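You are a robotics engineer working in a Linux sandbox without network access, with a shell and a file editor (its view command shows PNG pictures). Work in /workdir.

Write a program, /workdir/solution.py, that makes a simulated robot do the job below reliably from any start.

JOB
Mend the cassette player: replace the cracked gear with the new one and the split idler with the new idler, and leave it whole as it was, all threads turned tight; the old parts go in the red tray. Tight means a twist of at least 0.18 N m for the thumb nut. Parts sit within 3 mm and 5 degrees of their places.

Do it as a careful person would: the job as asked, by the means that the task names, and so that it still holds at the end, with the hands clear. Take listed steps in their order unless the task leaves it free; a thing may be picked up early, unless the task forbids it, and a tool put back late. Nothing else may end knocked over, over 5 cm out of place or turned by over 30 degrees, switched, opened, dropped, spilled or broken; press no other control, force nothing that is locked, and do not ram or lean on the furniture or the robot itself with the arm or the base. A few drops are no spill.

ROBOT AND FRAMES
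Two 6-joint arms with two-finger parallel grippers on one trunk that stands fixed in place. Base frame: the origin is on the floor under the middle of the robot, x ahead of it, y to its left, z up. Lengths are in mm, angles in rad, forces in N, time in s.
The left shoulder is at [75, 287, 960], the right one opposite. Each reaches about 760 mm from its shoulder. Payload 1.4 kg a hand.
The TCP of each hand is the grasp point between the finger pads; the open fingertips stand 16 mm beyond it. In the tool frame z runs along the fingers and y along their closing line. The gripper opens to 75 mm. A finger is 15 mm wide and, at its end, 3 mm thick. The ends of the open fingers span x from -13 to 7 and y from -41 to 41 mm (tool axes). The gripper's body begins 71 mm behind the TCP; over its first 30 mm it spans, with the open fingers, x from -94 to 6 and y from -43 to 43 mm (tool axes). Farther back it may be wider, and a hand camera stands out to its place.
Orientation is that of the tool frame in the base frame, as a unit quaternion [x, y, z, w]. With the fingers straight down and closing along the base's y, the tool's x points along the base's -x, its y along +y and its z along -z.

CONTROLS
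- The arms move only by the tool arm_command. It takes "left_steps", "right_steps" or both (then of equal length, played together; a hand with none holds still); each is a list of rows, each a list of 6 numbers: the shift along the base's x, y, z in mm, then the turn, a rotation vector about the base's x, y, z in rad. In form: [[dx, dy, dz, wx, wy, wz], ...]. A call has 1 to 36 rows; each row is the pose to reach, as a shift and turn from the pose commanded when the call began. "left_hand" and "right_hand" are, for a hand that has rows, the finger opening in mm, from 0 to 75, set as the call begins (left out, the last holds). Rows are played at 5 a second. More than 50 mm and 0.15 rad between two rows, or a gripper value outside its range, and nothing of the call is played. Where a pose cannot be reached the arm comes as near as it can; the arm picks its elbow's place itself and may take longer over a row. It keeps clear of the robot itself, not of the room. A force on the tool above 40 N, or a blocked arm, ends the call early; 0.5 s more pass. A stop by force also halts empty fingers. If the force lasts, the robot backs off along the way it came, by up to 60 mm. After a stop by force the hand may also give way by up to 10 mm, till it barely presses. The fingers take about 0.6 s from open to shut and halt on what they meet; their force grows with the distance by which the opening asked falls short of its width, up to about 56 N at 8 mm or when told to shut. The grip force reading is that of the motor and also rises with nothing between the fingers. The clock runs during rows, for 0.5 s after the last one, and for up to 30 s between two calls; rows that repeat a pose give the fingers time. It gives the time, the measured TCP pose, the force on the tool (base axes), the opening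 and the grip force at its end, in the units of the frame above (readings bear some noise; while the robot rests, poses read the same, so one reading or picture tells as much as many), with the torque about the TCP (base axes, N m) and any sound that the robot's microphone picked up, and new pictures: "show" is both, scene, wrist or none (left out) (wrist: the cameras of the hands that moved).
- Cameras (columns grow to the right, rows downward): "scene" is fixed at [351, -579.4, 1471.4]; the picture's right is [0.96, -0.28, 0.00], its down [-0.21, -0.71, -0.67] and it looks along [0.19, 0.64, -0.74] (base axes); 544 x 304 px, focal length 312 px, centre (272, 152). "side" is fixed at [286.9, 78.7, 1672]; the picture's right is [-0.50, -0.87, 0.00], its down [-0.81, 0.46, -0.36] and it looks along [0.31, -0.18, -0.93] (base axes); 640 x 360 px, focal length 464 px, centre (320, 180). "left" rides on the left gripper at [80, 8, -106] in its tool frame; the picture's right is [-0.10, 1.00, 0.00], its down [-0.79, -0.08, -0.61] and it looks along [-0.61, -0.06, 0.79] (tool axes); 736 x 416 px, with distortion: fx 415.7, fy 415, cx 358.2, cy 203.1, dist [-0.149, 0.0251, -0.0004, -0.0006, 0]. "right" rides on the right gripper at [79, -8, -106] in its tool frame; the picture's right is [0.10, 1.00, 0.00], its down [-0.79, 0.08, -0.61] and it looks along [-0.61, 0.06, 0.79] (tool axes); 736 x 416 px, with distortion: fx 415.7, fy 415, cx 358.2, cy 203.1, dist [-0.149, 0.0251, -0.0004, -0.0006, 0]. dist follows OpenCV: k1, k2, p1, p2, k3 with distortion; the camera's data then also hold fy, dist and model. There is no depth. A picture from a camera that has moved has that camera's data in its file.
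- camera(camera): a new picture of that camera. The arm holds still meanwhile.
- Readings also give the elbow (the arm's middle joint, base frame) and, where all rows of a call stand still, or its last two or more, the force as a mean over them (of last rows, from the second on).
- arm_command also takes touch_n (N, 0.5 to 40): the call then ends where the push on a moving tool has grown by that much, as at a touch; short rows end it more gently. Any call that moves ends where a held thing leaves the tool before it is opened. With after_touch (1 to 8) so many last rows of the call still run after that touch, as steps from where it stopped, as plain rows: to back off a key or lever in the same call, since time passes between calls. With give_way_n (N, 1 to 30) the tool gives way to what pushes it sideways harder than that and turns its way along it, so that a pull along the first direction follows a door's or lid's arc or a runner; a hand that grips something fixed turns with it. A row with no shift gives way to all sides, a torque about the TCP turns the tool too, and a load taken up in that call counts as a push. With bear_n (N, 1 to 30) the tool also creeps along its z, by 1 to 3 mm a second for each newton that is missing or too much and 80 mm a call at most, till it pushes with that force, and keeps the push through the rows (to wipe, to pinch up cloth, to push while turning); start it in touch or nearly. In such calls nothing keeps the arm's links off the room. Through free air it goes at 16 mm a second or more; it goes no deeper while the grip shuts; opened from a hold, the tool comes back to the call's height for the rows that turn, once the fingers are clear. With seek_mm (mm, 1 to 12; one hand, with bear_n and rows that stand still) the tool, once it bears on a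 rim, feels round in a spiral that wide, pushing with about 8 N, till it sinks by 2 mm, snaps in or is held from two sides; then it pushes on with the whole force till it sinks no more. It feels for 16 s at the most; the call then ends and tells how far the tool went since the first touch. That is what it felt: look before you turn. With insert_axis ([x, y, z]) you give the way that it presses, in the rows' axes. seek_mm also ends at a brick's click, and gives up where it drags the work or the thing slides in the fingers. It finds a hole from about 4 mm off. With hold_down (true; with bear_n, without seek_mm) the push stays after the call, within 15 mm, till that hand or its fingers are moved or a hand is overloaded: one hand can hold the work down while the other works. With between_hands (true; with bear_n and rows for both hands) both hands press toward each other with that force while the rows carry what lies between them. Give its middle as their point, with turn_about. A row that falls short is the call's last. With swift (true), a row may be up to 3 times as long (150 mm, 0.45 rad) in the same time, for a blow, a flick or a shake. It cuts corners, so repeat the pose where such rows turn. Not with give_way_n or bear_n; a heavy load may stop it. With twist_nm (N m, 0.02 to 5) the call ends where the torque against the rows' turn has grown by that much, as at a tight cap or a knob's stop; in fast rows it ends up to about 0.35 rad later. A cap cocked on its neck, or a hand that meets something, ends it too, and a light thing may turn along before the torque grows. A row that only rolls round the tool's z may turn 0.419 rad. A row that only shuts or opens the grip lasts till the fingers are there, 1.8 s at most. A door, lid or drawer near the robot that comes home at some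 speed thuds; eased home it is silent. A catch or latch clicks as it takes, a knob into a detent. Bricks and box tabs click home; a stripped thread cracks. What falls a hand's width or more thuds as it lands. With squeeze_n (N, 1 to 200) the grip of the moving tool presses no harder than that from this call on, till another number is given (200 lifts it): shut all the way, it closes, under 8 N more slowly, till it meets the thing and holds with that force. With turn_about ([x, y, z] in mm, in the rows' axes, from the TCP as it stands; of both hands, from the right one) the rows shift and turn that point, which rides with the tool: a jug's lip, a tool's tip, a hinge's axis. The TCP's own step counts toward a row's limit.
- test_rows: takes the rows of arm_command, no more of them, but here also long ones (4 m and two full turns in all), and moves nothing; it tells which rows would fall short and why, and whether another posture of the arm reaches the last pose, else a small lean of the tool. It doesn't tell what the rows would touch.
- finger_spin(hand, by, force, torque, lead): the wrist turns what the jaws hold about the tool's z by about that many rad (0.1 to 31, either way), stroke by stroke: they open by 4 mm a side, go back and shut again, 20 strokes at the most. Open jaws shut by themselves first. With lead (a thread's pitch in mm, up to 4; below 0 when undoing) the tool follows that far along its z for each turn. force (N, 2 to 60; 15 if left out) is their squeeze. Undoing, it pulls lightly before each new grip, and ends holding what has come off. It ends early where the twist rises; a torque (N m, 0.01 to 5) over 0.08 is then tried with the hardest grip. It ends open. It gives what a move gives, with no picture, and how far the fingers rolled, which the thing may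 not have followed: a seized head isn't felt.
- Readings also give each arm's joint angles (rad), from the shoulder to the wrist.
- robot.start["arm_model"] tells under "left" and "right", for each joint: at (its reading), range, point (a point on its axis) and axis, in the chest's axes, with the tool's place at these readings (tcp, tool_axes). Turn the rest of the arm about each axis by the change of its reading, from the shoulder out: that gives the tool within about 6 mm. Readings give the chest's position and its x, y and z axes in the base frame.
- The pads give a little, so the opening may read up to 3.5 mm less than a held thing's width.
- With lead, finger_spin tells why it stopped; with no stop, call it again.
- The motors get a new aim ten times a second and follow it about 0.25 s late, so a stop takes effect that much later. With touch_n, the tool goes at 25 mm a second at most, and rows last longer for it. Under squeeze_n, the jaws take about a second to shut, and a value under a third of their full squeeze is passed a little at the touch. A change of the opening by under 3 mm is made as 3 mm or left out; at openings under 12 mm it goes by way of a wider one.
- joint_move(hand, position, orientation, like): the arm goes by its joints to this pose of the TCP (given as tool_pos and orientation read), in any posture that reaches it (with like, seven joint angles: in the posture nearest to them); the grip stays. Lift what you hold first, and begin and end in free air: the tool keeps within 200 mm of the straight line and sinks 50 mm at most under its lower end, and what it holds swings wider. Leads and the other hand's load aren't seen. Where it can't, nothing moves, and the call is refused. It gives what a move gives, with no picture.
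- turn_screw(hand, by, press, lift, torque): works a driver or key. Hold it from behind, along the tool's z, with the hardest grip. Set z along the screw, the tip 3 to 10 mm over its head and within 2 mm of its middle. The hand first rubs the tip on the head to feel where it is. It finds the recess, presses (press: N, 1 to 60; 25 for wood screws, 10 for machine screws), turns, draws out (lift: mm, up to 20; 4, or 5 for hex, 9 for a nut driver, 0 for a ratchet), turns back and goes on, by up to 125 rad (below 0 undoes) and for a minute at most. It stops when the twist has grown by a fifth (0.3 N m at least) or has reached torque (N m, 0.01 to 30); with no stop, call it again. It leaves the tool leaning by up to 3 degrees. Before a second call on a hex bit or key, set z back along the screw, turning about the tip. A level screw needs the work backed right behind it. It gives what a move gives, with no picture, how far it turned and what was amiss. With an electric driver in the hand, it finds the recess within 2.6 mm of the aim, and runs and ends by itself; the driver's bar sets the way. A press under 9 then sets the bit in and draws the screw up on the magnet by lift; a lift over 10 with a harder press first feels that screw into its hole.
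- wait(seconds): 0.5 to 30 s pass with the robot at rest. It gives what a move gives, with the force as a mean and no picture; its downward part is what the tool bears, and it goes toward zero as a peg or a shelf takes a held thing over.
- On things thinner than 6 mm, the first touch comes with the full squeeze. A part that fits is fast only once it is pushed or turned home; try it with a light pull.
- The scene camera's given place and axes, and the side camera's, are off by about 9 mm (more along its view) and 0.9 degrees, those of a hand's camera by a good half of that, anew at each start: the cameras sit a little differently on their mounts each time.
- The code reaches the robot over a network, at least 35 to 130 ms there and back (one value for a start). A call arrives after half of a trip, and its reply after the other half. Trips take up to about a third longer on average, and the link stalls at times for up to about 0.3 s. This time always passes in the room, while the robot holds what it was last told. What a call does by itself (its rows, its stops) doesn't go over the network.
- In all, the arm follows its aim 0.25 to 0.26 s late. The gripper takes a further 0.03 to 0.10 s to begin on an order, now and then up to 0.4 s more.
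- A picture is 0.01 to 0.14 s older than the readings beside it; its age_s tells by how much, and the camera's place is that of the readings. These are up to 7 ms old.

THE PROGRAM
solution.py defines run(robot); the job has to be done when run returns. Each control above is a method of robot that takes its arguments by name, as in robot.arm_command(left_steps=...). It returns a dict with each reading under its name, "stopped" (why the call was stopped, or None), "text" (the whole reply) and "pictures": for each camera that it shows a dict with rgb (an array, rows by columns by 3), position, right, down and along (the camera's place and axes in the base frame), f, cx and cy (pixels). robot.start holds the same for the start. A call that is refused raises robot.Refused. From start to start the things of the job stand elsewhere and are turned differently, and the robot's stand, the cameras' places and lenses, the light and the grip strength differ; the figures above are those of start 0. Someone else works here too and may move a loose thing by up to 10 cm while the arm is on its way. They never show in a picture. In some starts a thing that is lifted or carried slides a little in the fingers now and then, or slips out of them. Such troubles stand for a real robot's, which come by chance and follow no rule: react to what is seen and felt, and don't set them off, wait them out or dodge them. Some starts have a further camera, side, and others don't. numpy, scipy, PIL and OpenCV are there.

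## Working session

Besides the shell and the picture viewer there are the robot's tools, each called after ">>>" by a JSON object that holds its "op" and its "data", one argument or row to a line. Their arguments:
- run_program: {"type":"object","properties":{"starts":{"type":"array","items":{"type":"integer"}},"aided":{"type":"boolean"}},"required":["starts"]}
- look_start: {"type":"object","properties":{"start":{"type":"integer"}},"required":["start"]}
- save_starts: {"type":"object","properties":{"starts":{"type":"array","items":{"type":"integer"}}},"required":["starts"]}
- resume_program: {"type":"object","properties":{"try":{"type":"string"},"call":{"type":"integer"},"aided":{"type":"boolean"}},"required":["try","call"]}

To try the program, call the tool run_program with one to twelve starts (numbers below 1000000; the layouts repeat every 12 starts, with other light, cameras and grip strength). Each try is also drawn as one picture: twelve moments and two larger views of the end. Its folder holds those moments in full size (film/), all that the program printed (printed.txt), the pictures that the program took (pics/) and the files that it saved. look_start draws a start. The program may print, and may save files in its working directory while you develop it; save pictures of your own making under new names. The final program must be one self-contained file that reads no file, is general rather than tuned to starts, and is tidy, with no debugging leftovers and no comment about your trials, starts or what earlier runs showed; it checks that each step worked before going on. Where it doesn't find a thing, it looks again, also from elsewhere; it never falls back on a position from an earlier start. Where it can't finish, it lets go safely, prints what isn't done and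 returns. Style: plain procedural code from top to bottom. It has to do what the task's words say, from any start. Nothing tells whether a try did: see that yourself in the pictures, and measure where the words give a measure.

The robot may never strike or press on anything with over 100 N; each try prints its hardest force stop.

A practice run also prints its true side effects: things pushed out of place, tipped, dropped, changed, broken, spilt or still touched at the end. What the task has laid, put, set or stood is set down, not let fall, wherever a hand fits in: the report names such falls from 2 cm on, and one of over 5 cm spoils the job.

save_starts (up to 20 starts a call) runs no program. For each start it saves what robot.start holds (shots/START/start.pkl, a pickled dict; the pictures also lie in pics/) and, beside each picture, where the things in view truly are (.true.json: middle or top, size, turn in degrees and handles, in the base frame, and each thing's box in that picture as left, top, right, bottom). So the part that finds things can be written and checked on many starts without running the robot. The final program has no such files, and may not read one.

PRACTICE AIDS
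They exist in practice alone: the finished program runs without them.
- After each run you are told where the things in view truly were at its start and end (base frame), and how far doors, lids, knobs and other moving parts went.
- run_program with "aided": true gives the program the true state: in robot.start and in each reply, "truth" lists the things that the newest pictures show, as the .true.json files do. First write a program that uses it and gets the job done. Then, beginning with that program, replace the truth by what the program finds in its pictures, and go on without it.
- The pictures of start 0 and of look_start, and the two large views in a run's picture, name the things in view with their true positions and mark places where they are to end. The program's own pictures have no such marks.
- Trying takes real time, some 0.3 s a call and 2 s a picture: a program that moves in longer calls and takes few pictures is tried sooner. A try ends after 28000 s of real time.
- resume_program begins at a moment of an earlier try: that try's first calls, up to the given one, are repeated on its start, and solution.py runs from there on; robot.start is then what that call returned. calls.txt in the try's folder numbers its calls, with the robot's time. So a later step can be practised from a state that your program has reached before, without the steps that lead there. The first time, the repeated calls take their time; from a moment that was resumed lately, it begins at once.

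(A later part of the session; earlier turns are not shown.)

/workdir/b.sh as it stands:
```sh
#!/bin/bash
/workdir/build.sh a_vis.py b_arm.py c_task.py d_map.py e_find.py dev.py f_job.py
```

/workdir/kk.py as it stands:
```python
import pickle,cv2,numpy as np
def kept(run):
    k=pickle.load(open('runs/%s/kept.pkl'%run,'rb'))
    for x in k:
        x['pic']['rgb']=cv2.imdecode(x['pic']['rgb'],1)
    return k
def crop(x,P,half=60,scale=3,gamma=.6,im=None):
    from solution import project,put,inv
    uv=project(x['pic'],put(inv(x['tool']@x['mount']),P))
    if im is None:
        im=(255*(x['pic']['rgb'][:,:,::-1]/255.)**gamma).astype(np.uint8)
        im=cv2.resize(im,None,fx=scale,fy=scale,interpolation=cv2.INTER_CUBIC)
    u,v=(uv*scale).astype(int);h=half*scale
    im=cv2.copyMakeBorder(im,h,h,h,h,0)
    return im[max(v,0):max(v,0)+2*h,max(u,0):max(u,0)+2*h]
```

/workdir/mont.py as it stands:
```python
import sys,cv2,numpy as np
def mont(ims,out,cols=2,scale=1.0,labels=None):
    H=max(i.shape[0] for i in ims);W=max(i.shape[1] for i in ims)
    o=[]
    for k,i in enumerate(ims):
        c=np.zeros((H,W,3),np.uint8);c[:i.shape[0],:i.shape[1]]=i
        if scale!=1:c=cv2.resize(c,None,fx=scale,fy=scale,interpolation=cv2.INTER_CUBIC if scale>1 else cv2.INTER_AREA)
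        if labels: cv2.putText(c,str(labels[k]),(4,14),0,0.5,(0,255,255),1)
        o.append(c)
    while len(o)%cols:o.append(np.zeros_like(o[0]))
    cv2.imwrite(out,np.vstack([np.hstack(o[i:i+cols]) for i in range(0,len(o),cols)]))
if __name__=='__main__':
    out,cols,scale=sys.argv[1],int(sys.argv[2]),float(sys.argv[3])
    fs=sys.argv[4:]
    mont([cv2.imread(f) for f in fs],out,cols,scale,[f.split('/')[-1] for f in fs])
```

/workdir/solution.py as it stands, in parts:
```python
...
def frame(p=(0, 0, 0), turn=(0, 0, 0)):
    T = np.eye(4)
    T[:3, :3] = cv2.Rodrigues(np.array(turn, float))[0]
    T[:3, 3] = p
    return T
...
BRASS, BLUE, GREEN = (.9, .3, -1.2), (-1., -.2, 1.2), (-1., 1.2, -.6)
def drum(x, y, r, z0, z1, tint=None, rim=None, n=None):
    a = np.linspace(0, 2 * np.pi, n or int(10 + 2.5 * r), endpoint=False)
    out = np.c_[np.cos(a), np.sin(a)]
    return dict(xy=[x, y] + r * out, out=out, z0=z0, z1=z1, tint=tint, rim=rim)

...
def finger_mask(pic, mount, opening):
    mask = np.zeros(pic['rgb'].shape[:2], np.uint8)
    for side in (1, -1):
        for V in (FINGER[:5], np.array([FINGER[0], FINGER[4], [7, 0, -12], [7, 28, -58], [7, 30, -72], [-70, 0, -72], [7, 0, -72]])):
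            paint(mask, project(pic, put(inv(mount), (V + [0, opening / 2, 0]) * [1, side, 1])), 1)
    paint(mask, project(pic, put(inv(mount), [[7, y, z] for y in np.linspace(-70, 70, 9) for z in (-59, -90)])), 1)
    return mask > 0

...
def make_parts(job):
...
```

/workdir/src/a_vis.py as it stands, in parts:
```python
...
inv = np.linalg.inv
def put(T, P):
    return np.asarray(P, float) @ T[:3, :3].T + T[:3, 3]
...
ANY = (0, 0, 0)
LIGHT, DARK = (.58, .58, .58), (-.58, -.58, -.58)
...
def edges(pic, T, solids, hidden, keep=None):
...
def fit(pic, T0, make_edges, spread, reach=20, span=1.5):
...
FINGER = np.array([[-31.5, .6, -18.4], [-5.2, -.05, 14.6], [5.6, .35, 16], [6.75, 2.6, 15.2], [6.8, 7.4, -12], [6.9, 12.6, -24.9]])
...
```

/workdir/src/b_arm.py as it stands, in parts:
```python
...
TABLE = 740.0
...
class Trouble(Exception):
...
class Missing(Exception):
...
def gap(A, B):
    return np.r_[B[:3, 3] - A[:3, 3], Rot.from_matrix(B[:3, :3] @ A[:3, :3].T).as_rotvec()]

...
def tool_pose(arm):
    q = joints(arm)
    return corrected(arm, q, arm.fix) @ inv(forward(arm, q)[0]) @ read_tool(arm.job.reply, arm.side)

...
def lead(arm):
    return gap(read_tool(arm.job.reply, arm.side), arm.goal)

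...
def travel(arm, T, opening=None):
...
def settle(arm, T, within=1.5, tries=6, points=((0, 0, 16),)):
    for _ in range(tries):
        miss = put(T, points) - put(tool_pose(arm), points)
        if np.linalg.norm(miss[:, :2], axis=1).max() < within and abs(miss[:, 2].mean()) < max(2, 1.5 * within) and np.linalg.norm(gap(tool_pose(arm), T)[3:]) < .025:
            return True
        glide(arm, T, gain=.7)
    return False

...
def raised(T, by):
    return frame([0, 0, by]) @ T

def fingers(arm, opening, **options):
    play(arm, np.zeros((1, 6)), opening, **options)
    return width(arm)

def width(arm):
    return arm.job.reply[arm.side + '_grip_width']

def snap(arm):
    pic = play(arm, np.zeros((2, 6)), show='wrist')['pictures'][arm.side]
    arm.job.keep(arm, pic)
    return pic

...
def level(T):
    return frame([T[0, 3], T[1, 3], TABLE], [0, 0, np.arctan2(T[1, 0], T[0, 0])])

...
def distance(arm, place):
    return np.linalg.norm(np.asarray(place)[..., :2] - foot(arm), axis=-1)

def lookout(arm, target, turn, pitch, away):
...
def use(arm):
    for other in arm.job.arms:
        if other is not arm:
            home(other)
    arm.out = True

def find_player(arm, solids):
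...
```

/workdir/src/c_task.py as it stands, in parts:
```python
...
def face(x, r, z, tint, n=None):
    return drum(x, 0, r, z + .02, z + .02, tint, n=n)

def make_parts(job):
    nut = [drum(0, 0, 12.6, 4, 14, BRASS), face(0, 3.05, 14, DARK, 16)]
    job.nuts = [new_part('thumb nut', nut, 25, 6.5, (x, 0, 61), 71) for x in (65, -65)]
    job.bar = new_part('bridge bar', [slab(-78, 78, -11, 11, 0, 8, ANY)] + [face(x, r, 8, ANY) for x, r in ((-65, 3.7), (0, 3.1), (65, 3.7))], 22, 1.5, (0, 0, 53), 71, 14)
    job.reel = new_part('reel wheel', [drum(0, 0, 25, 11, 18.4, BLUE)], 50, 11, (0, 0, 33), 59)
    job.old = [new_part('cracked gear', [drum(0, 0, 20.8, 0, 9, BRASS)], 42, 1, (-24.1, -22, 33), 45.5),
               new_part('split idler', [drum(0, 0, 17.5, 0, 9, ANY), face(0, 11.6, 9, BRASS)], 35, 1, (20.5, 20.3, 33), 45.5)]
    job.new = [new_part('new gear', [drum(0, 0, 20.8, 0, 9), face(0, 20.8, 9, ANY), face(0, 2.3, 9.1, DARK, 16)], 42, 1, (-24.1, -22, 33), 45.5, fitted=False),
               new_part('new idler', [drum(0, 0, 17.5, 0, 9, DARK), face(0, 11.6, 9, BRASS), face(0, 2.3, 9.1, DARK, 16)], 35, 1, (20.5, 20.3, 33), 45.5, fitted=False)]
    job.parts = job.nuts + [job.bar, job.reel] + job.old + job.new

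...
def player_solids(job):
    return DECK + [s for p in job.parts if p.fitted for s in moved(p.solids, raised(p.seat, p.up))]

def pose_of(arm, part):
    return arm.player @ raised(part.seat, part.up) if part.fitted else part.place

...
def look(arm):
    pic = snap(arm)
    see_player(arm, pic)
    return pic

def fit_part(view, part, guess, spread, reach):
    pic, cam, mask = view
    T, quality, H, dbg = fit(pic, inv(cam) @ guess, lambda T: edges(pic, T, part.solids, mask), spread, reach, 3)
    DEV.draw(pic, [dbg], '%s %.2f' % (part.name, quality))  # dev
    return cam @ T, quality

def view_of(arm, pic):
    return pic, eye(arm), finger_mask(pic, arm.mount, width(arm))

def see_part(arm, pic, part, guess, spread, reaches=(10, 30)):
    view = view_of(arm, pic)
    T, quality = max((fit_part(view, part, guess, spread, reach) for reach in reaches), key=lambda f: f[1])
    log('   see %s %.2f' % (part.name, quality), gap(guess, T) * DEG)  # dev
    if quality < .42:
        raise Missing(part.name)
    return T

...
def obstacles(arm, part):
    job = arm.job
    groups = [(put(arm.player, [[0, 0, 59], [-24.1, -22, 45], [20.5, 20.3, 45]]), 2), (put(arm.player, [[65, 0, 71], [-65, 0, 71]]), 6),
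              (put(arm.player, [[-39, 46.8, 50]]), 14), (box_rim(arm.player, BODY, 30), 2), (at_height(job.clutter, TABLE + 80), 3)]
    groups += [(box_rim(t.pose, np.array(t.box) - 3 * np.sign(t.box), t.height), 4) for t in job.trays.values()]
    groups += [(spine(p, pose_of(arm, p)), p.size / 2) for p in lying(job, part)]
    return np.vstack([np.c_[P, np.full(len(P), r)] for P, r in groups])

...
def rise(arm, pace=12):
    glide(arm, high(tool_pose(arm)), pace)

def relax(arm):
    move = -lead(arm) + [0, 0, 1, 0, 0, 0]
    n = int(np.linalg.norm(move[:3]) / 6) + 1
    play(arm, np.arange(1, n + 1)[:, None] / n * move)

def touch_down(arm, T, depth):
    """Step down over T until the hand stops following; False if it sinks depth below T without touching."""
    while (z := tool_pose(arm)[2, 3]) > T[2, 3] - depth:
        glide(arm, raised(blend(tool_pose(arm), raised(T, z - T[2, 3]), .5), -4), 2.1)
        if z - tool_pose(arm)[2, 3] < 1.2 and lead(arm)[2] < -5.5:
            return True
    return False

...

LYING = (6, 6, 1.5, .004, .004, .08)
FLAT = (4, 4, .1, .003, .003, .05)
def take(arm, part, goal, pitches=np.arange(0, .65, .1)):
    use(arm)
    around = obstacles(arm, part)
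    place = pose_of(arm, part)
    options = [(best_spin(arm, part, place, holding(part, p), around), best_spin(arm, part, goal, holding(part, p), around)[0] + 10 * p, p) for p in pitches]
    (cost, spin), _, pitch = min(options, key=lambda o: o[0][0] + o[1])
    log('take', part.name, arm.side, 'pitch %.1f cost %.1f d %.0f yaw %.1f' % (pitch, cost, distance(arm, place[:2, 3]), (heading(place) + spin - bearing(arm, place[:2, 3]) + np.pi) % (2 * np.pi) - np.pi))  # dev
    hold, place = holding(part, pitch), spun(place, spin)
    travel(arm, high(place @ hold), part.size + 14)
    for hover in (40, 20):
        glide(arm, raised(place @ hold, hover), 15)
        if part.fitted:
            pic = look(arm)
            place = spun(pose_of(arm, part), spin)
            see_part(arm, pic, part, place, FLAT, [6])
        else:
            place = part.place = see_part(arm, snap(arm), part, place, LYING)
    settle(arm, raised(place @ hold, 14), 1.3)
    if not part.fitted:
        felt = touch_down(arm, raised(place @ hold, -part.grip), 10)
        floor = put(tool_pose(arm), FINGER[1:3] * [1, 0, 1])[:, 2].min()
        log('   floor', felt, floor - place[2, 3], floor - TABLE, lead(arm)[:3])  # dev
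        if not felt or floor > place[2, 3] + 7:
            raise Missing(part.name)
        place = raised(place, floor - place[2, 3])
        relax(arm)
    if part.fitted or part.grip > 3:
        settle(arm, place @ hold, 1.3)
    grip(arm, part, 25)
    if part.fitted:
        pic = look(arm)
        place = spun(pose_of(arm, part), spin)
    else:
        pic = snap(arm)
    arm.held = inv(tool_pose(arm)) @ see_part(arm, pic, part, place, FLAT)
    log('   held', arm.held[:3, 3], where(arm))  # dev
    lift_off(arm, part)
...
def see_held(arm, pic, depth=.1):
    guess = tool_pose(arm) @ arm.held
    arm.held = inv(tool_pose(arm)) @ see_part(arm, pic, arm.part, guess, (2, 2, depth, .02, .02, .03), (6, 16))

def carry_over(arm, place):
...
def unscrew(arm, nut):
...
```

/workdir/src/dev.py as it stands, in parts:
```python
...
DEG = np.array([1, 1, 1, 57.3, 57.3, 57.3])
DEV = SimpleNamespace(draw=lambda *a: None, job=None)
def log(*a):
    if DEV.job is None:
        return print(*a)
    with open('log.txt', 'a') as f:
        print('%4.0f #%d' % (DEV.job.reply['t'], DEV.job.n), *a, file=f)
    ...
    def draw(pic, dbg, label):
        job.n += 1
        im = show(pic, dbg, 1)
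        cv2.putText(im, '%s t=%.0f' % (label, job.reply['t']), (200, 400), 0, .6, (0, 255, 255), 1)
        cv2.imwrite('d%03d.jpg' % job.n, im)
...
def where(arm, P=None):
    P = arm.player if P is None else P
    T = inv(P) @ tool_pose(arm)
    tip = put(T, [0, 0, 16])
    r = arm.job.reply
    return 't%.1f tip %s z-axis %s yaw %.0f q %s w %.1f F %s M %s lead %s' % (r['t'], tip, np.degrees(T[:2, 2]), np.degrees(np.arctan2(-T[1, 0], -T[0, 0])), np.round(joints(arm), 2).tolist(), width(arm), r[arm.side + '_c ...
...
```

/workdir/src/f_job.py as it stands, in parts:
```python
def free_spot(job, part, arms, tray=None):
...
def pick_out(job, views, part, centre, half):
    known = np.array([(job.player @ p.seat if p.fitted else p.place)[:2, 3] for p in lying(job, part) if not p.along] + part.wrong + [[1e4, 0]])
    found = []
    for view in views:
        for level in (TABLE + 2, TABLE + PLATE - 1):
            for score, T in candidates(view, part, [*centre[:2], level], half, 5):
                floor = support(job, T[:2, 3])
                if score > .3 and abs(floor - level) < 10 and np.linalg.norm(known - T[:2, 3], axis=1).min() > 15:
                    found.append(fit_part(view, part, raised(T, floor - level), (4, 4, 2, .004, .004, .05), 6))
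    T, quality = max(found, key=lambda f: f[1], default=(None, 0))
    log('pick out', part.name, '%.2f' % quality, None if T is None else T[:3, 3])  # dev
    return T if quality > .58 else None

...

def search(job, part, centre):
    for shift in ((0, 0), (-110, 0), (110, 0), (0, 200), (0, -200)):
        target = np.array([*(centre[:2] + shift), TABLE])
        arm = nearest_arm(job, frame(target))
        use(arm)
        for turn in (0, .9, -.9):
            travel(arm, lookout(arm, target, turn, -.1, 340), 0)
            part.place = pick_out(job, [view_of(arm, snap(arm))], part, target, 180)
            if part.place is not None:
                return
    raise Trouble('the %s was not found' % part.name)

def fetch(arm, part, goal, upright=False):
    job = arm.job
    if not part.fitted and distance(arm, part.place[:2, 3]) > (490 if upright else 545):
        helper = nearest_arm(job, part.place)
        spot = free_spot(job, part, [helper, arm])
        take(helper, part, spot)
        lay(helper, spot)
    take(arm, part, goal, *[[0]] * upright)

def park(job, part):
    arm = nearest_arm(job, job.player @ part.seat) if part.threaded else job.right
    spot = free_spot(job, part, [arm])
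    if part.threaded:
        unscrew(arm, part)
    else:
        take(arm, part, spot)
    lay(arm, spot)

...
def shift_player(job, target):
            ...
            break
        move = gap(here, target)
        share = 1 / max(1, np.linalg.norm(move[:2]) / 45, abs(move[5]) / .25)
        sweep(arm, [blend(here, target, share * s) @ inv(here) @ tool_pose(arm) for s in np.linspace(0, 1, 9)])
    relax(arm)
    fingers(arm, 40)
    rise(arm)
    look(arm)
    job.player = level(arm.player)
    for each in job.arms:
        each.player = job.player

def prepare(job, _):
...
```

View /workdir/v/a.png

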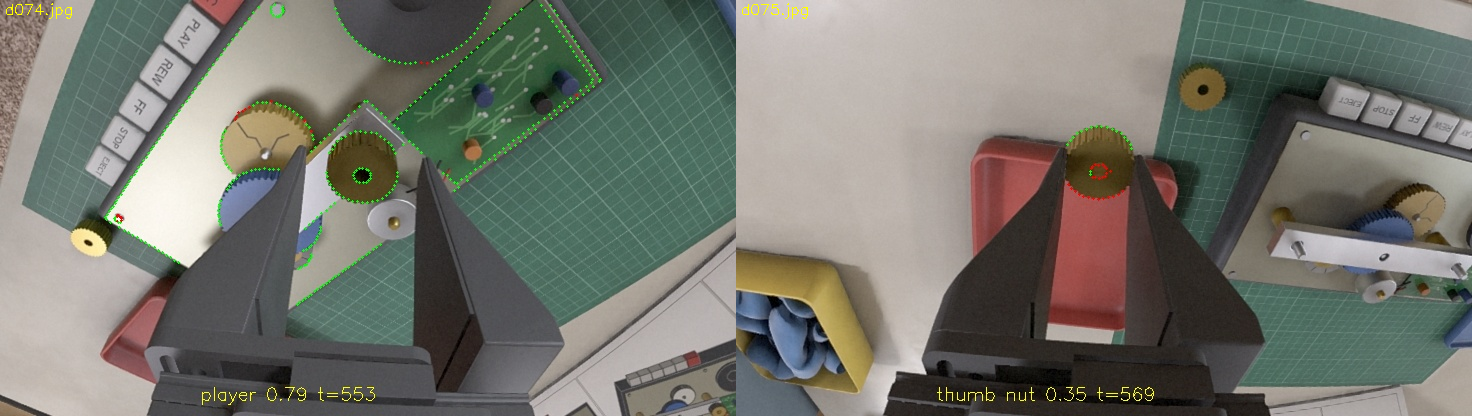

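```bash
cd /workdir && python3 - <<'E'
s=open('src/c_task.py').read()
s=s.replace('''def fit_part(view, part, guess, spread, reach):
    pic, cam, mask = view
    T, quality, H, dbg = fit(pic, inv(cam) @ guess, lambda T: edges(pic, T, part.solids, mask), spread, reach, 3)
''','''def fit_part(view, part, guess, spread, reach, coloured=True):
    pic, cam, mask = view
    solids = part.solids if coloured else [dict(s, tint=s['tint'] and ANY) for s in part.solids]
    T, quality, H, dbg = fit(pic, inv(cam) @ guess, lambda T: edges(pic, T, solids, mask), spread, reach, 3)
''')
s=s.replace('''    DEV.draw(pic, [dbg], '%s %.2f' % (part.name, quality))  # dev
    return cam @ T, quality
''','''    DEV.last = pic, [dbg], '%s %.2f' % (part.name, quality)  # dev
    return cam @ T, quality

def best_fit(view, part, guess, spread, reaches, doubt):
    fits = []
    for reach in reaches:
        for coloured in (True, False):
            T, quality = fit_part(view, part, guess, spread, reach, coloured)
            fits.append((T, quality - doubt * (not coloured)))
            fits[-1] += (DEV.last,)  # dev
    DEV.draw(*max(fits, key=lambda f: f[1])[2])  # dev
    log('   see %s' % part.name, ['%.2f' % f[1] for f in fits], gap(guess, max(fits, key=lambda f: f[1])[0]) * DEG)  # dev
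    return max(fits, key=lambda f: f[1])[:2]
''')
s=s.replace('''    view = view_of(arm, pic)
    T, quality = max((fit_part(view, part, guess, spread, reach) for reach in reaches), key=lambda f: f[1])
    log('   see %s %.2f' % (part.name, quality), gap(guess, T) * DEG)  # dev
''','''    T, quality = best_fit(view_of(arm, pic), part, guess, spread, reaches, .15)
''')
s=s.replace('''    guess = tool_pose(arm) @ arm.held
    arm.held = inv(tool_pose(arm)) @ see_part(arm, pic, arm.part, guess, (2, 2, depth, .02, .02, .03), (6, 16))
''','''    T, quality = best_fit(view_of(arm, pic), arm.part, tool_pose(arm) @ arm.held, (2, 2, depth, .02, .02, .03), (6, 16), 0)
    if quality > .45:
        arm.held = inv(tool_pose(arm)) @ T
''')
s=s.replace("face(0, 3.05, 14, DARK, 16)","face(0, 3.05, 14, DARK, 10)")
open('src/c_task.py','w').write(s)
E
./b.sh; echo /workdir/runs/019_start10/ck2.pkl > resume.txt
```

```text
(no output)
```

>>> {"op": "run_program", "data": {
  "starts": [10],
  "aided": true
}}

```text
start 10: the program crashed; ended at 927 s after 575 calls; force stops 0; side effects: none; picture: runs/020_start10/film.png
truly, at the start (base frame, mm): cassette player middle [461.0, -96.0, 776.0], turned -94.0 degrees; gear middle [457.0, 150.0, 748.0], turned -88.0 degrees; idler middle [558.0, 154.0, 748.0], turned -137.0 degrees; reel wheel middle [468.0, -131.0, 782.0], turned -94.0 degrees; bridge bar middle [468.0, -131.0, 797.0], turned -94.0 degrees; thumb nut middle [472.0, -66.0, 808.0], turned -94.0 degrees; thumb nut middle [463.0, -196.0, 808.0], turned -94.0 degrees; cracked gear middle [447.0, -106.0, 777.0], turned -94.0 degrees; split idler middle [487.0, -153.0, 777.0], turned -94.0 degrees; deck scrap top [526.0, -333.0, 744.0], turned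 -93.0 degrees; blue tray middle [521.0, 173.0, 746.0], turned -88.0 degrees; red tray middle [526.0, -333.0, 752.0], turned -93.0 degrees
truly, at the end (base frame, mm): cassette player middle [461.0, -96.0, 776.0], turned -94.0 degrees; gear middle [447.0, -106.0, 777.0], turned -86.0 degrees; idler middle [487.0, -153.0, 777.0], turned 112.0 degrees; reel wheel middle [468.0, -131.0, 782.0], turned -111.0 degrees; bridge bar middle [421.0, -524.0, 744.0], turned 163.0 degrees; thumb nut middle [394.0, -323.0, 747.0], turned -145.0 degrees; thumb nut middle [397.0, -262.0, 747.0], turned -128.0 degrees; cracked gear middle [508.0, -329.0, 748.0], turned 176.0 degrees; split idler middle [557.0, -356.0, 748.0], turned 163.0 degrees; deck scrap top [526.0, -333.0, 744.0], turned -93.0 degrees; red tray middle [526.0, -333.0, 752.0], turned -93.0 degrees; yellow tub middle [660.0, -592.0, 762.0], turned -90.0 degrees; blue tray middle [522.0, 173.0, 746.0], turned -88.0 degrees; orange t-shirt middle [641.0, 433.0, 781.0], its own corners (two of the hem, then the upper outer ends) [[640.0, 422.0, 783.0], [648.0, 426.0, 745.0], [660.0, 493.0, 745.0], [698.0, 390.0, 745.0]], the middle of its top edge [702.0, 438.0, 746.0], 17% lying open; teal tray middle [650.0, 440.0, 746.0], turned -90.0 degrees
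Traceback (most recent call last):
  File "solution.py", line 1126, in run
    step(job, part)
    ~~~~^^^^^^^^^^^
  File "solution.py", line 1051, in mount
    fetch(arm, part, goal, part.threaded)
    ~~~~~^^^^^^^^^^^^^^^^^^^^^^^^^^^^^^^^
  File "solution.py", line 1028, in fetch
    take(arm, part, goal, *[[0]] * upright)
    ~~~~^^^^^^^^^^^^^^^^^^^^^^^^^^^^^^^^^^^
  File "solution.py", line 624, in take
    place = part.place = see_part(arm, snap(arm), part, place, LYING)
                         ~~~~~~~~^^^^^^^^^^^^^^^^^^^^^^^^^^^^^^^^^^^^
  File "solution.py", line 544, in see_part
    raise Missing(part.name)
<run_path>.Missing: bridge bar
```

```bash
cd /workdir && awk '/=== step 3/{f=1} f' runs/020_start10/log.txt | grep -v "look 0.[6789]" | cut -c1-150 | sed 's/  */ /g' ; python3 mont.py v/a.png 2 1 $(ls runs/020_start10/d*.jpg | tail -2)
```

```text
 561 #44 === step 3 call 288
 561 #44 spot bridge bar [ 424. -432.] yaw 2.7 room 34 cost 16 [413]
 561 #44 take bridge bar right pitch 0.0 cost 4.7 d 434 yaw 1.1
 566 #46 see bridge bar ['0.82', '0.67'] [ 0.1 0.2 -0. 0. -0. -0.1]
 568 #48 see bridge bar ['0.79', '0.64'] [ 0. 0.2 -0. 0. -0. -0. ]
 573 #50 see bridge bar ['0.77', '0.62', '0.77', '0.62'] [ 0. 0.5 -0. 0. -0. -0.1]
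 573 #50 held [-13.7 -0.3 16.3] t573.1 tip [13.2 -0.3 53.3] z-axis [ 0.3 -0.6] yaw -180 q [0.43, 0.83, 1.33, 0.97, 1.51, -1.01] w 21.4 F [1.9, 0.
 581 #51 see bridge bar ['0.81', '0.81', '0.81', '0.81'] [ 0.3 0.1 -0. 0.1 0.1 0. ]
 588 #51 lay bridge bar True [ 1.9 -0.4 0.2] [-1.9 0.6 -6. ] [ 425.9 -432.4 740.2]
 592 #51 === step 4 call 311
 592 #51 spot reel wheel [ 352. -354.] yaw 0.0 room 14 cost 42 [319]
 592 #51 take reel wheel right pitch 0.0 cost 0.3 d 433 yaw -0.9
 598 #53 see reel wheel ['0.73', '0.66'] [-0.1 -0. 0. -0. -0. -0. ]
 600 #55 see reel wheel ['0.72', '0.63'] [-0.2 0.1 0.1 -0.1 -0. -0. ]
 604 #57 see reel wheel ['0.75', '0.67', '0.75', '0.67'] [-0.2 0.5 0. -0.1 -0. -0. ]
 604 #57 held [-0.1 0.3 27.9] t604.5 tip [-0.3 -0.5 44.9] z-axis [ 0.3 -0.1] yaw 65 q [0.29, 0.91, 1.23, 1.0, 1.5, 0.86] w 48.8 F [2.1, 0.5, 0.1] 
 612 #58 see reel wheel ['0.75', '0.83', '0.75', '0.83'] [-0.3 0.1 -0. 1.1 1.1 0. ]
 619 #58 lay reel wheel True [ 0.6 0.4 -0. ] [-1.7 -0.5 -9.4] [ 352.6 -353.6 740. ]
 623 #58 === step 5 call 335
 623 #58 spot cracked gear [ 484. -318.] yaw 0.0 room 34 cost 11 [441]
 623 #58 take cracked gear right pitch 0.0 cost 0.2 d 426 yaw 0.9
 631 #60 see cracked gear ['0.82', '0.63'] [ 0.1 -0.3 0. 0. 0. -0. ]
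 633 #62 see cracked gear ['0.80', '0.60'] [ 0.1 -0.3 0. 0. 0. -0. ]
 638 #64 see cracked gear ['0.79', '0.56', '0.78', '0.56'] [ 0.3 -0.3 0. 0. -0. -0. ]
 638 #64 held [ 0.4 -0. 17.6] t637.9 tip [-24.3 -21.6 34.6] z-axis [-0. 0.3] yaw 173 q [0.52, 0.88, 1.32, 0.93, 1.5, -0.79] w 40.4 F [2.2, 0.8,
 646 #65 see cracked gear ['0.24', '0.76', '0.37', '0.76'] [ 0.3 0. 0. 0. 0.5 -0. ]
 652 #65 lay cracked gear True [2. 0.5 0.7] [-2.4 -0.6 -8.1] [ 486. -317.5 744.7]
 656 #65 === step 6 call 358
 656 #65 spot new gear [370. 78.] yaw 0.0 room 11 cost 57 [385, 469]
 658 #65 take new gear left pitch 0.3 cost 0.0 d 407 yaw -0.0
 664 #66 see new gear ['0.81', '0.66', '0.81', '0.66'] [ 1.3 -3.9 0.1 0.1 0.1 -0. ]
 666 #67 see new gear ['0.80', '0.65', '0.80', '0.65'] [-0.2 -0.1 -0.4 0.1 0.1 -0. ]
 673 #67 floor True -3.3800758750961677 1.2423539592693942 [-1.8 0.1 -7.5]
 677 #68 see new gear ['0.63', '0.48', '0.63', '0.48'] [ 3.3 -0.2 0. -0.1 -0.2 -0. ]
 677 #68 held [-2.4 -0. 19.2] t676.9 tip [-282.3 -38.4 3.6] z-axis [ 4.6 16.1] yaw 74 q [0.36, 0.67, 1.83, 0.3, 1.54, -0.02] w 40.8 F [-0.7, -
 683 #69 see new gear ['0.76', '0.76', '0.76', '0.76'] [ 0.1 -0. 0. 0.2 -1.4 -0. ]
 690 #69 lay new gear True [ 0.6 0. -1.6] [-0.8 0.4 -8.2] [370.6 78. 738.4]
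 698 #69 take new gear right pitch 0.1 cost 0.3 d 470 yaw 0.6
 705 #70 see new gear ['0.84', '0.69', '0.84', '0.69'] [ 1.2 -4. 3.9 0. -0. -0. ]
 707 #71 see new gear ['0.82', '0.67', '0.82', '0.67'] [ 1.1 -1.6 0.2 -0.1 0. -0. ]
 715 #71 floor True -4.458212830862635 -1.952774896300184 [ -1.6 -1.5 -12.2]
 718 #72 see new gear ['0.50', '0.35', '0.51', '0.35'] [ 1.3 4.2 0. 0.2 -0. -0. ]
 718 #72 held [-1.8 0.1 20.2] t718.3 tip [-181.9 -105.5 2.2] z-axis [-5.6 0.3] yaw 178 q [0.86, 1.06, 1.09, 0.9, 1.44, -0.54] w 40.5 F [1.7, 1
 726 #74 see new gear ['0.66', '0.67', '0.66', '0.67'] [-0.1 0.3 0. 1.4 -0.3 0. ]
 728 #76 see new gear ['0.65', '0.66', '0.65', '0.65'] [ 0.4 -0.4 -0. 0.1 -1.3 -0. ]
 729 #76 hover 0 [0.2 0.2 2.7] [0. 0.] [ 0.4 0.2 -0.8]
 732 #76 down False [-0.1 0.8 -6.9] [-0.4 0.2 -3.2]
 735 #76 seated [-1.3 0.7 -1.5] [-0. -1.6 -8.1]
 740 #78 see new gear ['0.69', '0.54', '0.68', '0.54'] [-0.2 -0.2 -0.2 1.6 -1. -0. ]
 741 #78 === step 7 call 425
 741 #78 spot split idler [ 532. -348.] yaw 0.0 room 17 cost 54 [493]
 741 #78 take split idler right pitch 0.0 cost 0.1 d 442 yaw -0.3
 747 #80 see split idler ['0.83', '0.68'] [-0. 0. -0. -0. 0. 0.]
 749 #82 see split idler ['0.82', '0.66'] [ 0. -0. -0. 0. 0. 0.]
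 756 #84 see split idler ['0.83', '0.67', '0.83', '0.67'] [-0. -0.1 0. 0. 0. -0. ]
 756 #84 held [ 0.6 0.1 16.5] t755.7 tip [20.6 20.9 33.5] z-axis [0.4 0.3] yaw 96 q [0.28, 1.03, 1.05, 1.06, 1.5, 0.31] w 33.8 F [-2.6, -1.2, 0.9]
 764 #85 see split idler ['0.85', '0.85', '0.85', '0.85'] [-0. 0.1 0. 0.1 0.3 -0. ]
 770 #85 lay split idler True [1.3 0.5 0.5] [-2.1 0.2 -7.9] [ 533.3 -347.5 744.5]
 774 #85 === step 8 call 450
 774 #85 spot new idler [370. 78.] yaw 0.0 room 14 cost 47 [385, 469]
 779 #85 take new idler left pitch 0.2 cost 0.1 d 506 yaw -0.0
 786 #86 see new idler ['0.78', '0.64', '0.78', '0.64'] [ 4.3 1.4 -1.1 -0. -0.1 -0. ]
 788 #87 see new idler ['0.73', '0.60', '0.73', '0.60'] [ 0.2 1.2 -0.1 -0. -0.1 -0. ]
 794 #87 floor True -0.09682309187815008 0.33055521935841625 [ 0.7 1.4 -6.9]
 798 #88 see new idler ['0.61', '0.52', '0.61', '0.52'] [ 0. -0.6 -0. -0. 0. -0. ]
 798 #88 held [-1.5 0. 18. ] t797.5 tip [-292.4 64.7 2. ] z-axis [ 2.5 11.4] yaw 78 q [0.28, 1.11, 0.98, 0.8, 1.54, -0.04] w 33.9 F [-0.1, 0
 804 #89 see new idler ['0.69', '0.72', '0.69', '0.72'] [ 0.2 -0. 0. -0.2 -0.7 -0. ]
 812 #89 lay new idler True [ 0.4 0.2 -2. ] [-1. 0.6 -8.4] [370.4 78.2 738. ]
 819 #89 take new idler right pitch 0.1 cost 0.4 d 470 yaw 0.6
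 826 #90 see new idler ['0.77', '0.64', '0.77', '0.64'] [ 1.9 -2.5 0.8 0.1 -0. -0. ]
 828 #91 see new idler ['0.73', '0.62', '0.73', '0.62'] [ 0.8 -0.4 0.1 0.1 -0. -0. ]
 835 #91 floor True -0.6569769192674357 -1.752216616341002 [-0.5 -0.8 -8.5]
 838 #92 see new idler ['0.61', '0.53', '0.61', '0.53'] [-0.3 0.5 0. 0.1 -0. -0. ]
 838 #92 held [-2.2 0.1 18.7] t838.4 tip [-179.4 -107.4 -1. ] z-axis [-5.5 0.2] yaw 178 q [0.86, 1.05, 1.11, 0.88, 1.44, -0.54] w 33.9 F [-2.0,
 848 #94 see new idler ['0.71', '0.73', '0.71', '0.73'] [ 0.1 -0. 0. -0.5 -0.8 -0. ]
 850 #96 see new idler ['0.70', '0.72', '0.70', '0.72'] [ 0. 0. 0. -0.1 -0.3 -0. ]
 852 #96 hover 0 [ 0.1 -0.1 2.9] [0. 0.] [ 1. -0.4 -1.3]
 855 #96 down False [-0.1 1. -7.3] [-1.1 -0.3 -3.1]
 858 #96 seated [ 0.2 1. -1.3] [-0.6 -0.5 -8.6]
 863 #98 see new idler ['0.67', '0.59', '0.67', '0.59'] [ 0.1 -0. -0.1 -0.3 -0.8 -0. ]
 864 #98 === step 9 call 518
 864 #98 take reel wheel right pitch 0.0 cost 0.2 d 319 yaw -0.8
 870 #99 see reel wheel ['0.79', '0.67', '0.79', '0.67'] [-0.4 -0.4 0.5 0. 0. -0. ]
 872 #100 see reel wheel ['0.77', '0.68', '0.77', '0.68'] [-0.1 0.2 -0.1 -0. 0.1 -0. ]
 881 #100 floor True -1.3859891152485488 -1.0223276369806626 [ 0.8 -0.9 -7.6]
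 889 #101 see reel wheel ['0.62', '0.49', '0.63', '0.51'] [ 0. -0.7 0. -0.1 -0. -0. ]
 889 #101 held [-1.7 0.4 27.2] t889.4 tip [246.4 -74.5 11.1] z-axis [ 0.1 -0.3] yaw 38 q [-0.34, 0.61, 1.94, 0.59, 1.51, 0.7] w 48.8 F [0.2, 0.2,
 897 #103 see reel wheel ['0.74', '0.72', '0.74', '0.72'] [ 0.3 -0.6 0. -1.3 -0.7 -0. ]
 900 #105 see reel wheel ['0.76', '0.73', '0.76', '0.73'] [-0.3 0. 0. -0.1 1. 0. ]
 906 #105 hover 0 [ 1. -3.1 1.6] [0. 0.] [2. 0.5 1.4]
 910 #105 down False [-0.3 -0.1 -8.9] [ 0.1 -0.7 -4.1]
 916 #105 seated [-0. 0.5 -1.6] [-1.7 1. -9.4]
 920 #107 see reel wheel ['0.76', '0.65', '0.76', '0.64'] [-0.1 0. 0.1 -0.4 0.2 -0. ]
 922 #107 === step 10 call 572
 922 #107 take bridge bar right pitch 0.0 cost 0.0 d 416 yaw 0.0
 927 #108 see bridge bar ['0.03', '-0.12', '0.03', '-0.12'] [-1.3 0.6 -0.1 -0. -0. 2.9]
```

View /workdir/v/a.png

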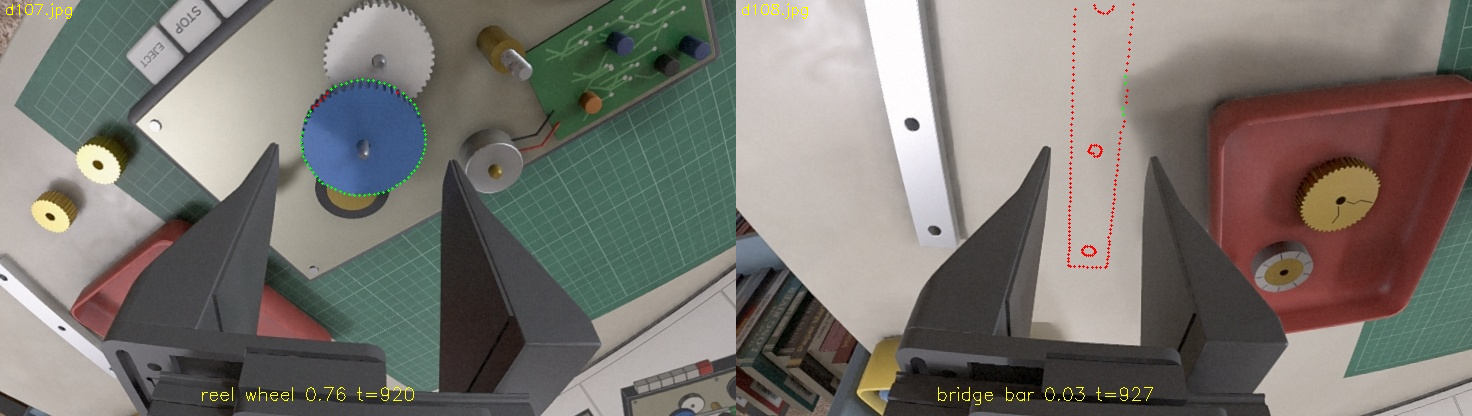

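```bash
cd /workdir && python3 - <<'E'
from kk import *
from solution import *
np.set_printoptions(precision=2)
k=kept('020_start10')
job=SimpleNamespace();make_parts(job)
def scan(name,seat,mk,rs):
    i=[p[0] for p in k[0]['parts']].index(name)
    for r in rs:
        res=[]
        for j,x in enumerate(k[:-1]):
            if not x['parts'][i][1] or x['player'] is None or x['part'] or j<22: continue
            if name!='reel wheel' and x['parts'][3][1]: continue
            if name=='reel wheel' and x['parts'][2][1]: continue
            cam=x['tool']@x['mount'];mask=finger_mask(x['pic'],x['mount'],x['width'])
            G=k[j+1]['player']@frame(seat)
            T,q,H,d=fit(x['pic'],inv(cam)@G,lambda T:edges(x['pic'],T,mk(r),mask),(5,5,8,.002,.002,.01),6,3)
            if q>.5: res.append([q,*(inv(G)@cam@T)[:3,3]])
        res=np.array(res);print(name,r,len(res),res.mean(0),res.std(0))
scan('new gear',(-24.1,-22,33),lambda r:[face(0,r,9,ANY),face(0,2.3,9.1,DARK,16)],(20.8,21,21.2,21.4))
scan('cracked gear',(-24.1,-22,33),lambda r:[drum(0,0,r,0,9,BRASS)],(20.8,21))
scan('reel wheel',(0,0,33),lambda r:[drum(0,0,r,11,18.4,BLUE)],(25,25.2))
scan('new idler',(20.5,20.3,33),lambda r:[drum(0, 0, 17.5*r, 0, 9, DARK), face(0, 11.6*r, 9, BRASS), face(0, 2.3, 9.1, DARK, 16)],(1,1.01))
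E
```

```text
new gear 20.8 5 [ 0.73  1.63 -0.99  2.74] [0.03 0.55 0.48 0.83]
new gear 21 5 [ 0.73  1.1  -0.69  1.39] [0.03 0.32 0.42 0.83]
new gear 21.2 5 [ 0.73  0.57 -0.41  0.08] [0.04 0.2  0.39 0.8 ]
new gear 21.4 5 [ 0.72  0.04 -0.11 -1.25] [0.04 0.31 0.42 0.83]
cracked gear 20.8 3 [0.82 0.7  0.18 0.79] [0.01 0.09 0.11 0.12]
cracked gear 21 3 [ 0.82 -0.03  0.18 -0.49] [0.01 0.1  0.11 0.25]
reel wheel 25 4 [ 0.75 -0.24 -0.55  0.75] [0.01 0.17 0.22 0.36]
reel wheel 25.2 4 [ 0.75  0.    0.04 -0.37] [0.01 0.19 0.17 0.31]
new idler 1 1 [ 0.65  0.1   0.22 -0.43] [0. 0. 0. 0.]
new idler 1.01 1 [ 0.65  0.4   0.98 -1.69] [0. 0. 0. 0.]
```

```bash
cd /workdir && python3 - <<'E'
s=open('src/c_task.py').read()
s=s.replace("[drum(0, 0, 20.8, 0, 9), face(0, 20.8, 9, ANY)","[drum(0, 0, 21.2, 0, 9), face(0, 21.2, 9, ANY)").replace("drum(0, 0, 20.8, 0, 9, BRASS)","drum(0, 0, 20.9, 0, 9, BRASS)").replace("drum(0, 0, 25, 11, 18.4, BLUE)","drum(0, 0, 25.1, 11, 18.4, BLUE)")
s=s.replace('''    use(arm)
    around = obstacles(arm, part)
''','''    if arm.part is part:
        return
    use(arm)
    around = obstacles(arm, part)
''')
s=s.replace('''    if not part.fitted:
        felt = touch_down(arm, raised(place @ hold, -part.grip), 10)
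        floor = put(tool_pose(arm), FINGER[1:3] * [1, 0, 1])[:, 2].min()
        log('   floor', felt, floor - place[2, 3], floor - TABLE, lead(arm)[:3])  # dev
        if not felt or floor > place[2, 3] + 7:
            raise Missing(part.name)
        place = raised(place, floor - place[2, 3])
        relax(arm)
    if part.fitted or part.grip > 3:
        settle(arm, place @ hold, 1.3)
''','''    on_table = place[2, 3] < TABLE + 14
    if on_table:
        felt = touch_down(arm, raised(place @ hold, -part.grip), 10)
        floor = put(tool_pose(arm), FINGER[1:3] * [1, 0, 1])[:, 2].min() + FLEX
        log('   floor', felt, '%.1f %.1f' % (floor - place[2, 3], floor - TABLE), lead(arm)[:3])  # dev
        if not felt or floor > place[2, 3] + 7:
            raise Missing(part.name)
        place = raised(place, floor - place[2, 3])
        relax(arm, -3)
    if not on_table or part.grip > 3:
        settle(arm, place @ hold, 1.3)
''')
s=s.replace('''def relax(arm):
    move = -lead(arm) + [0, 0, 1, 0, 0, 0]''','''def relax(arm, upward=1.0):
    move = -lead(arm) + [0, 0, upward, 0, 0, 0]''')
s=s.replace("LYING = (6,","FLEX = 1.3\nLYING = (6,")
open('src/c_task.py','w').write(s)

s=open('src/f_job.py').read()
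s=s.replace('''    T, quality = max(found, key=lambda f: f[1], default=(None, 0))
''','''    T, quality = max(found, key=lambda f: f[1], default=(None, 0))
    DEV.draw(*DEV.last)  # dev
''')
s=s.replace('''def search(job, part, centre):
''','''def sits(arm, pic, part):
    """Tell whether the part sits on its pin or stud, and note how far up."""
    seat = arm.player @ part.seat
    T, quality = best_fit(view_of(arm, pic), part, raised(seat, 3 * part.threaded), (.4, .4, 4, .01, .01, .01), (6, 12), .15)
    up = T[2, 3] - seat[2, 3]
    part.fitted = quality > .55 and -3 < up < (9 if part.threaded else 3) and np.linalg.norm(T[:2, 3] - seat[:2, 3]) < 2
    part.up = np.clip(up, 0, 6) * part.threaded * part.fitted
    return part.fitted

def search(job, part, centre):
    part.fitted, part.place = False, None
''')
s=s.replace('''            part.place = pick_out(job, [view_of(arm, snap(arm))], part, target, 180)
            if part.place is not None:
                return
''','''            part.place = pick_out(job, [view_of(arm, snap(arm))], part, target, 180)
            if part.place is not None:
                return
''')
s=s.replace('''def fetch(arm,''','''def find_again(job, part, lost):
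    arm = next(arm for arm in job.arms if arm.out)
    log('LOST', lost.args, where(arm))  # dev
    centre = pose_of(arm, part)[:3, 3] if part else None
    if arm.part and width(arm) < arm.part.size - 6:
        centre, arm.part = tool_pose(arm)[:3, 3], None
    relax(arm)
    if not arm.part:
        fingers(arm, max(arm.opening, width(arm) + 12, 30))
    rise(arm)
    if lost.args[0] is None:
        place_player(job, find_player(arm, player_solids(job))[0])
        return
    seat = job.player @ part.seat
    free = not any(p.fitted and p is not part and np.allclose(p.seat, part.seat) for p in job.parts)
    part.fitted = False
    if free and np.linalg.norm(centre[:2] - seat[:2, 3]) < 30:
        travel(arm, lookout(arm, seat[:3, 3], 0, 0, 190), 60)
        if sits(arm, look(arm), part):
            return
    search(job, part, centre)

def place_player(job, T):
    job.player = level(T)
    for arm in job.arms:
        arm.player = job.player

def persist(job, step, part):
    for _ in range(6):
        try:
            return step(job, part)
        except Missing as lost:
            find_again(job, part, lost)
    raise Trouble('the %s kept getting away' % part.name)

def fetch(arm,''')
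s=s.replace('''    if not part.fitted and distance(arm, part.place''','''    if not part.fitted and arm.part is not part and distance(arm, part.place''')
s=s.replace('''    job.player = level(arm.player)
    for each in job.arms:
        each.player = job.player
''','''    place_player(job, arm.player)
''')
s=s.replace('''    spot = free_spot(job, part, [arm])
    if part.threaded:
        unscrew(arm, part)
    else:
        take(arm, part, spot)
''','''    spot = free_spot(job, part, [arm])
    if part.threaded and part.fitted:
        unscrew(arm, part)
    else:
        fetch(arm, part, spot)
''')
s=s.replace("                step(job, part)\n","                persist(job, step, part)\n")
open('src/f_job.py','w').write(s)
E
./b.sh; echo /workdir/runs/020_start10/ck10.pkl > resume.txt
```

```text
(no output)
```

>>> {"op": "resume_program", "data": {
  "try": "020_start10",
  "call": 572,
  "aided": true
}}

```text
start 10: the program crashed; ended at 1439 s after 342 calls; force stops 0; side effects: none; picture: runs/021_start10/film.png
truly, at the start (base frame, mm): cassette player middle [461.0, -96.0, 776.0], turned -94.0 degrees; gear middle [457.0, 150.0, 748.0], turned -88.0 degrees; idler middle [558.0, 154.0, 748.0], turned -137.0 degrees; reel wheel middle [468.0, -131.0, 782.0], turned -94.0 degrees; bridge bar middle [468.0, -131.0, 797.0], turned -94.0 degrees; thumb nut middle [472.0, -66.0, 808.0], turned -94.0 degrees; thumb nut middle [463.0, -196.0, 808.0], turned -94.0 degrees; cracked gear middle [447.0, -106.0, 777.0], turned -94.0 degrees; split idler middle [487.0, -153.0, 777.0], turned -94.0 degrees; deck scrap top [526.0, -333.0, 744.0], turned -93.0 degrees; blue tray middle [521.0, 173.0, 746.0], turned -88.0 degrees; red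 tray middle [526.0, -333.0, 752.0], turned -93.0 degrees
truly, at the end (base frame, mm): cassette player middle [465.0, -103.0, 776.0], turned -92.0 degrees; gear middle [452.0, -113.0, 777.0], turned -84.0 degrees; idler middle [493.0, -159.0, 777.0], turned 111.0 degrees; reel wheel middle [473.0, -138.0, 782.0], turned -110.0 degrees; bridge bar middle [474.0, -139.0, 797.0], turned -92.0 degrees; thumb nut middle [394.0, -323.0, 747.0], turned -145.0 degrees; thumb nut middle [471.0, -203.0, 808.0], turned -140.0 degrees; cracked gear middle [508.0, -329.0, 748.0], turned 176.0 degrees; split idler middle [557.0, -356.0, 748.0], turned 163.0 degrees; deck scrap top [526.0, -333.0, 744.0], turned -93.0 degrees; red tray middle [526.0, -333.0, 752.0], turned -93.0 degrees; blue tray middle [522.0, 173.0, 746.0], turned -88.0 degrees; orange t-shirt middle [641.0, 433.0, 781.0], its own corners (two of the hem, then the upper outer ends) [[640.0, 422.0, 783.0], [648.0, 426.0, 745.0], [660.0, 493.0, 745.0], [698.0, 390.0, 745.0]], the middle of its top edge [702.0, 438.0, 746.0], 17% lying open; leaflet middle [889.0, -71.0, 873.0], turned -73.0 degrees; teal tray middle [650.0, 440.0, 746.0], turned -90.0 degrees
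Traceback (most recent call last):
  File "solution.py", line 1174, in run
    persist(job, step, part)
    ~~~~~~~^^^^^^^^^^^^^^^^^
  File "solution.py", line 1069, in persist
    raise Trouble('the %s kept getting away' % part.name)
<run_path>.Trouble: the thumb nut kept getting away
```

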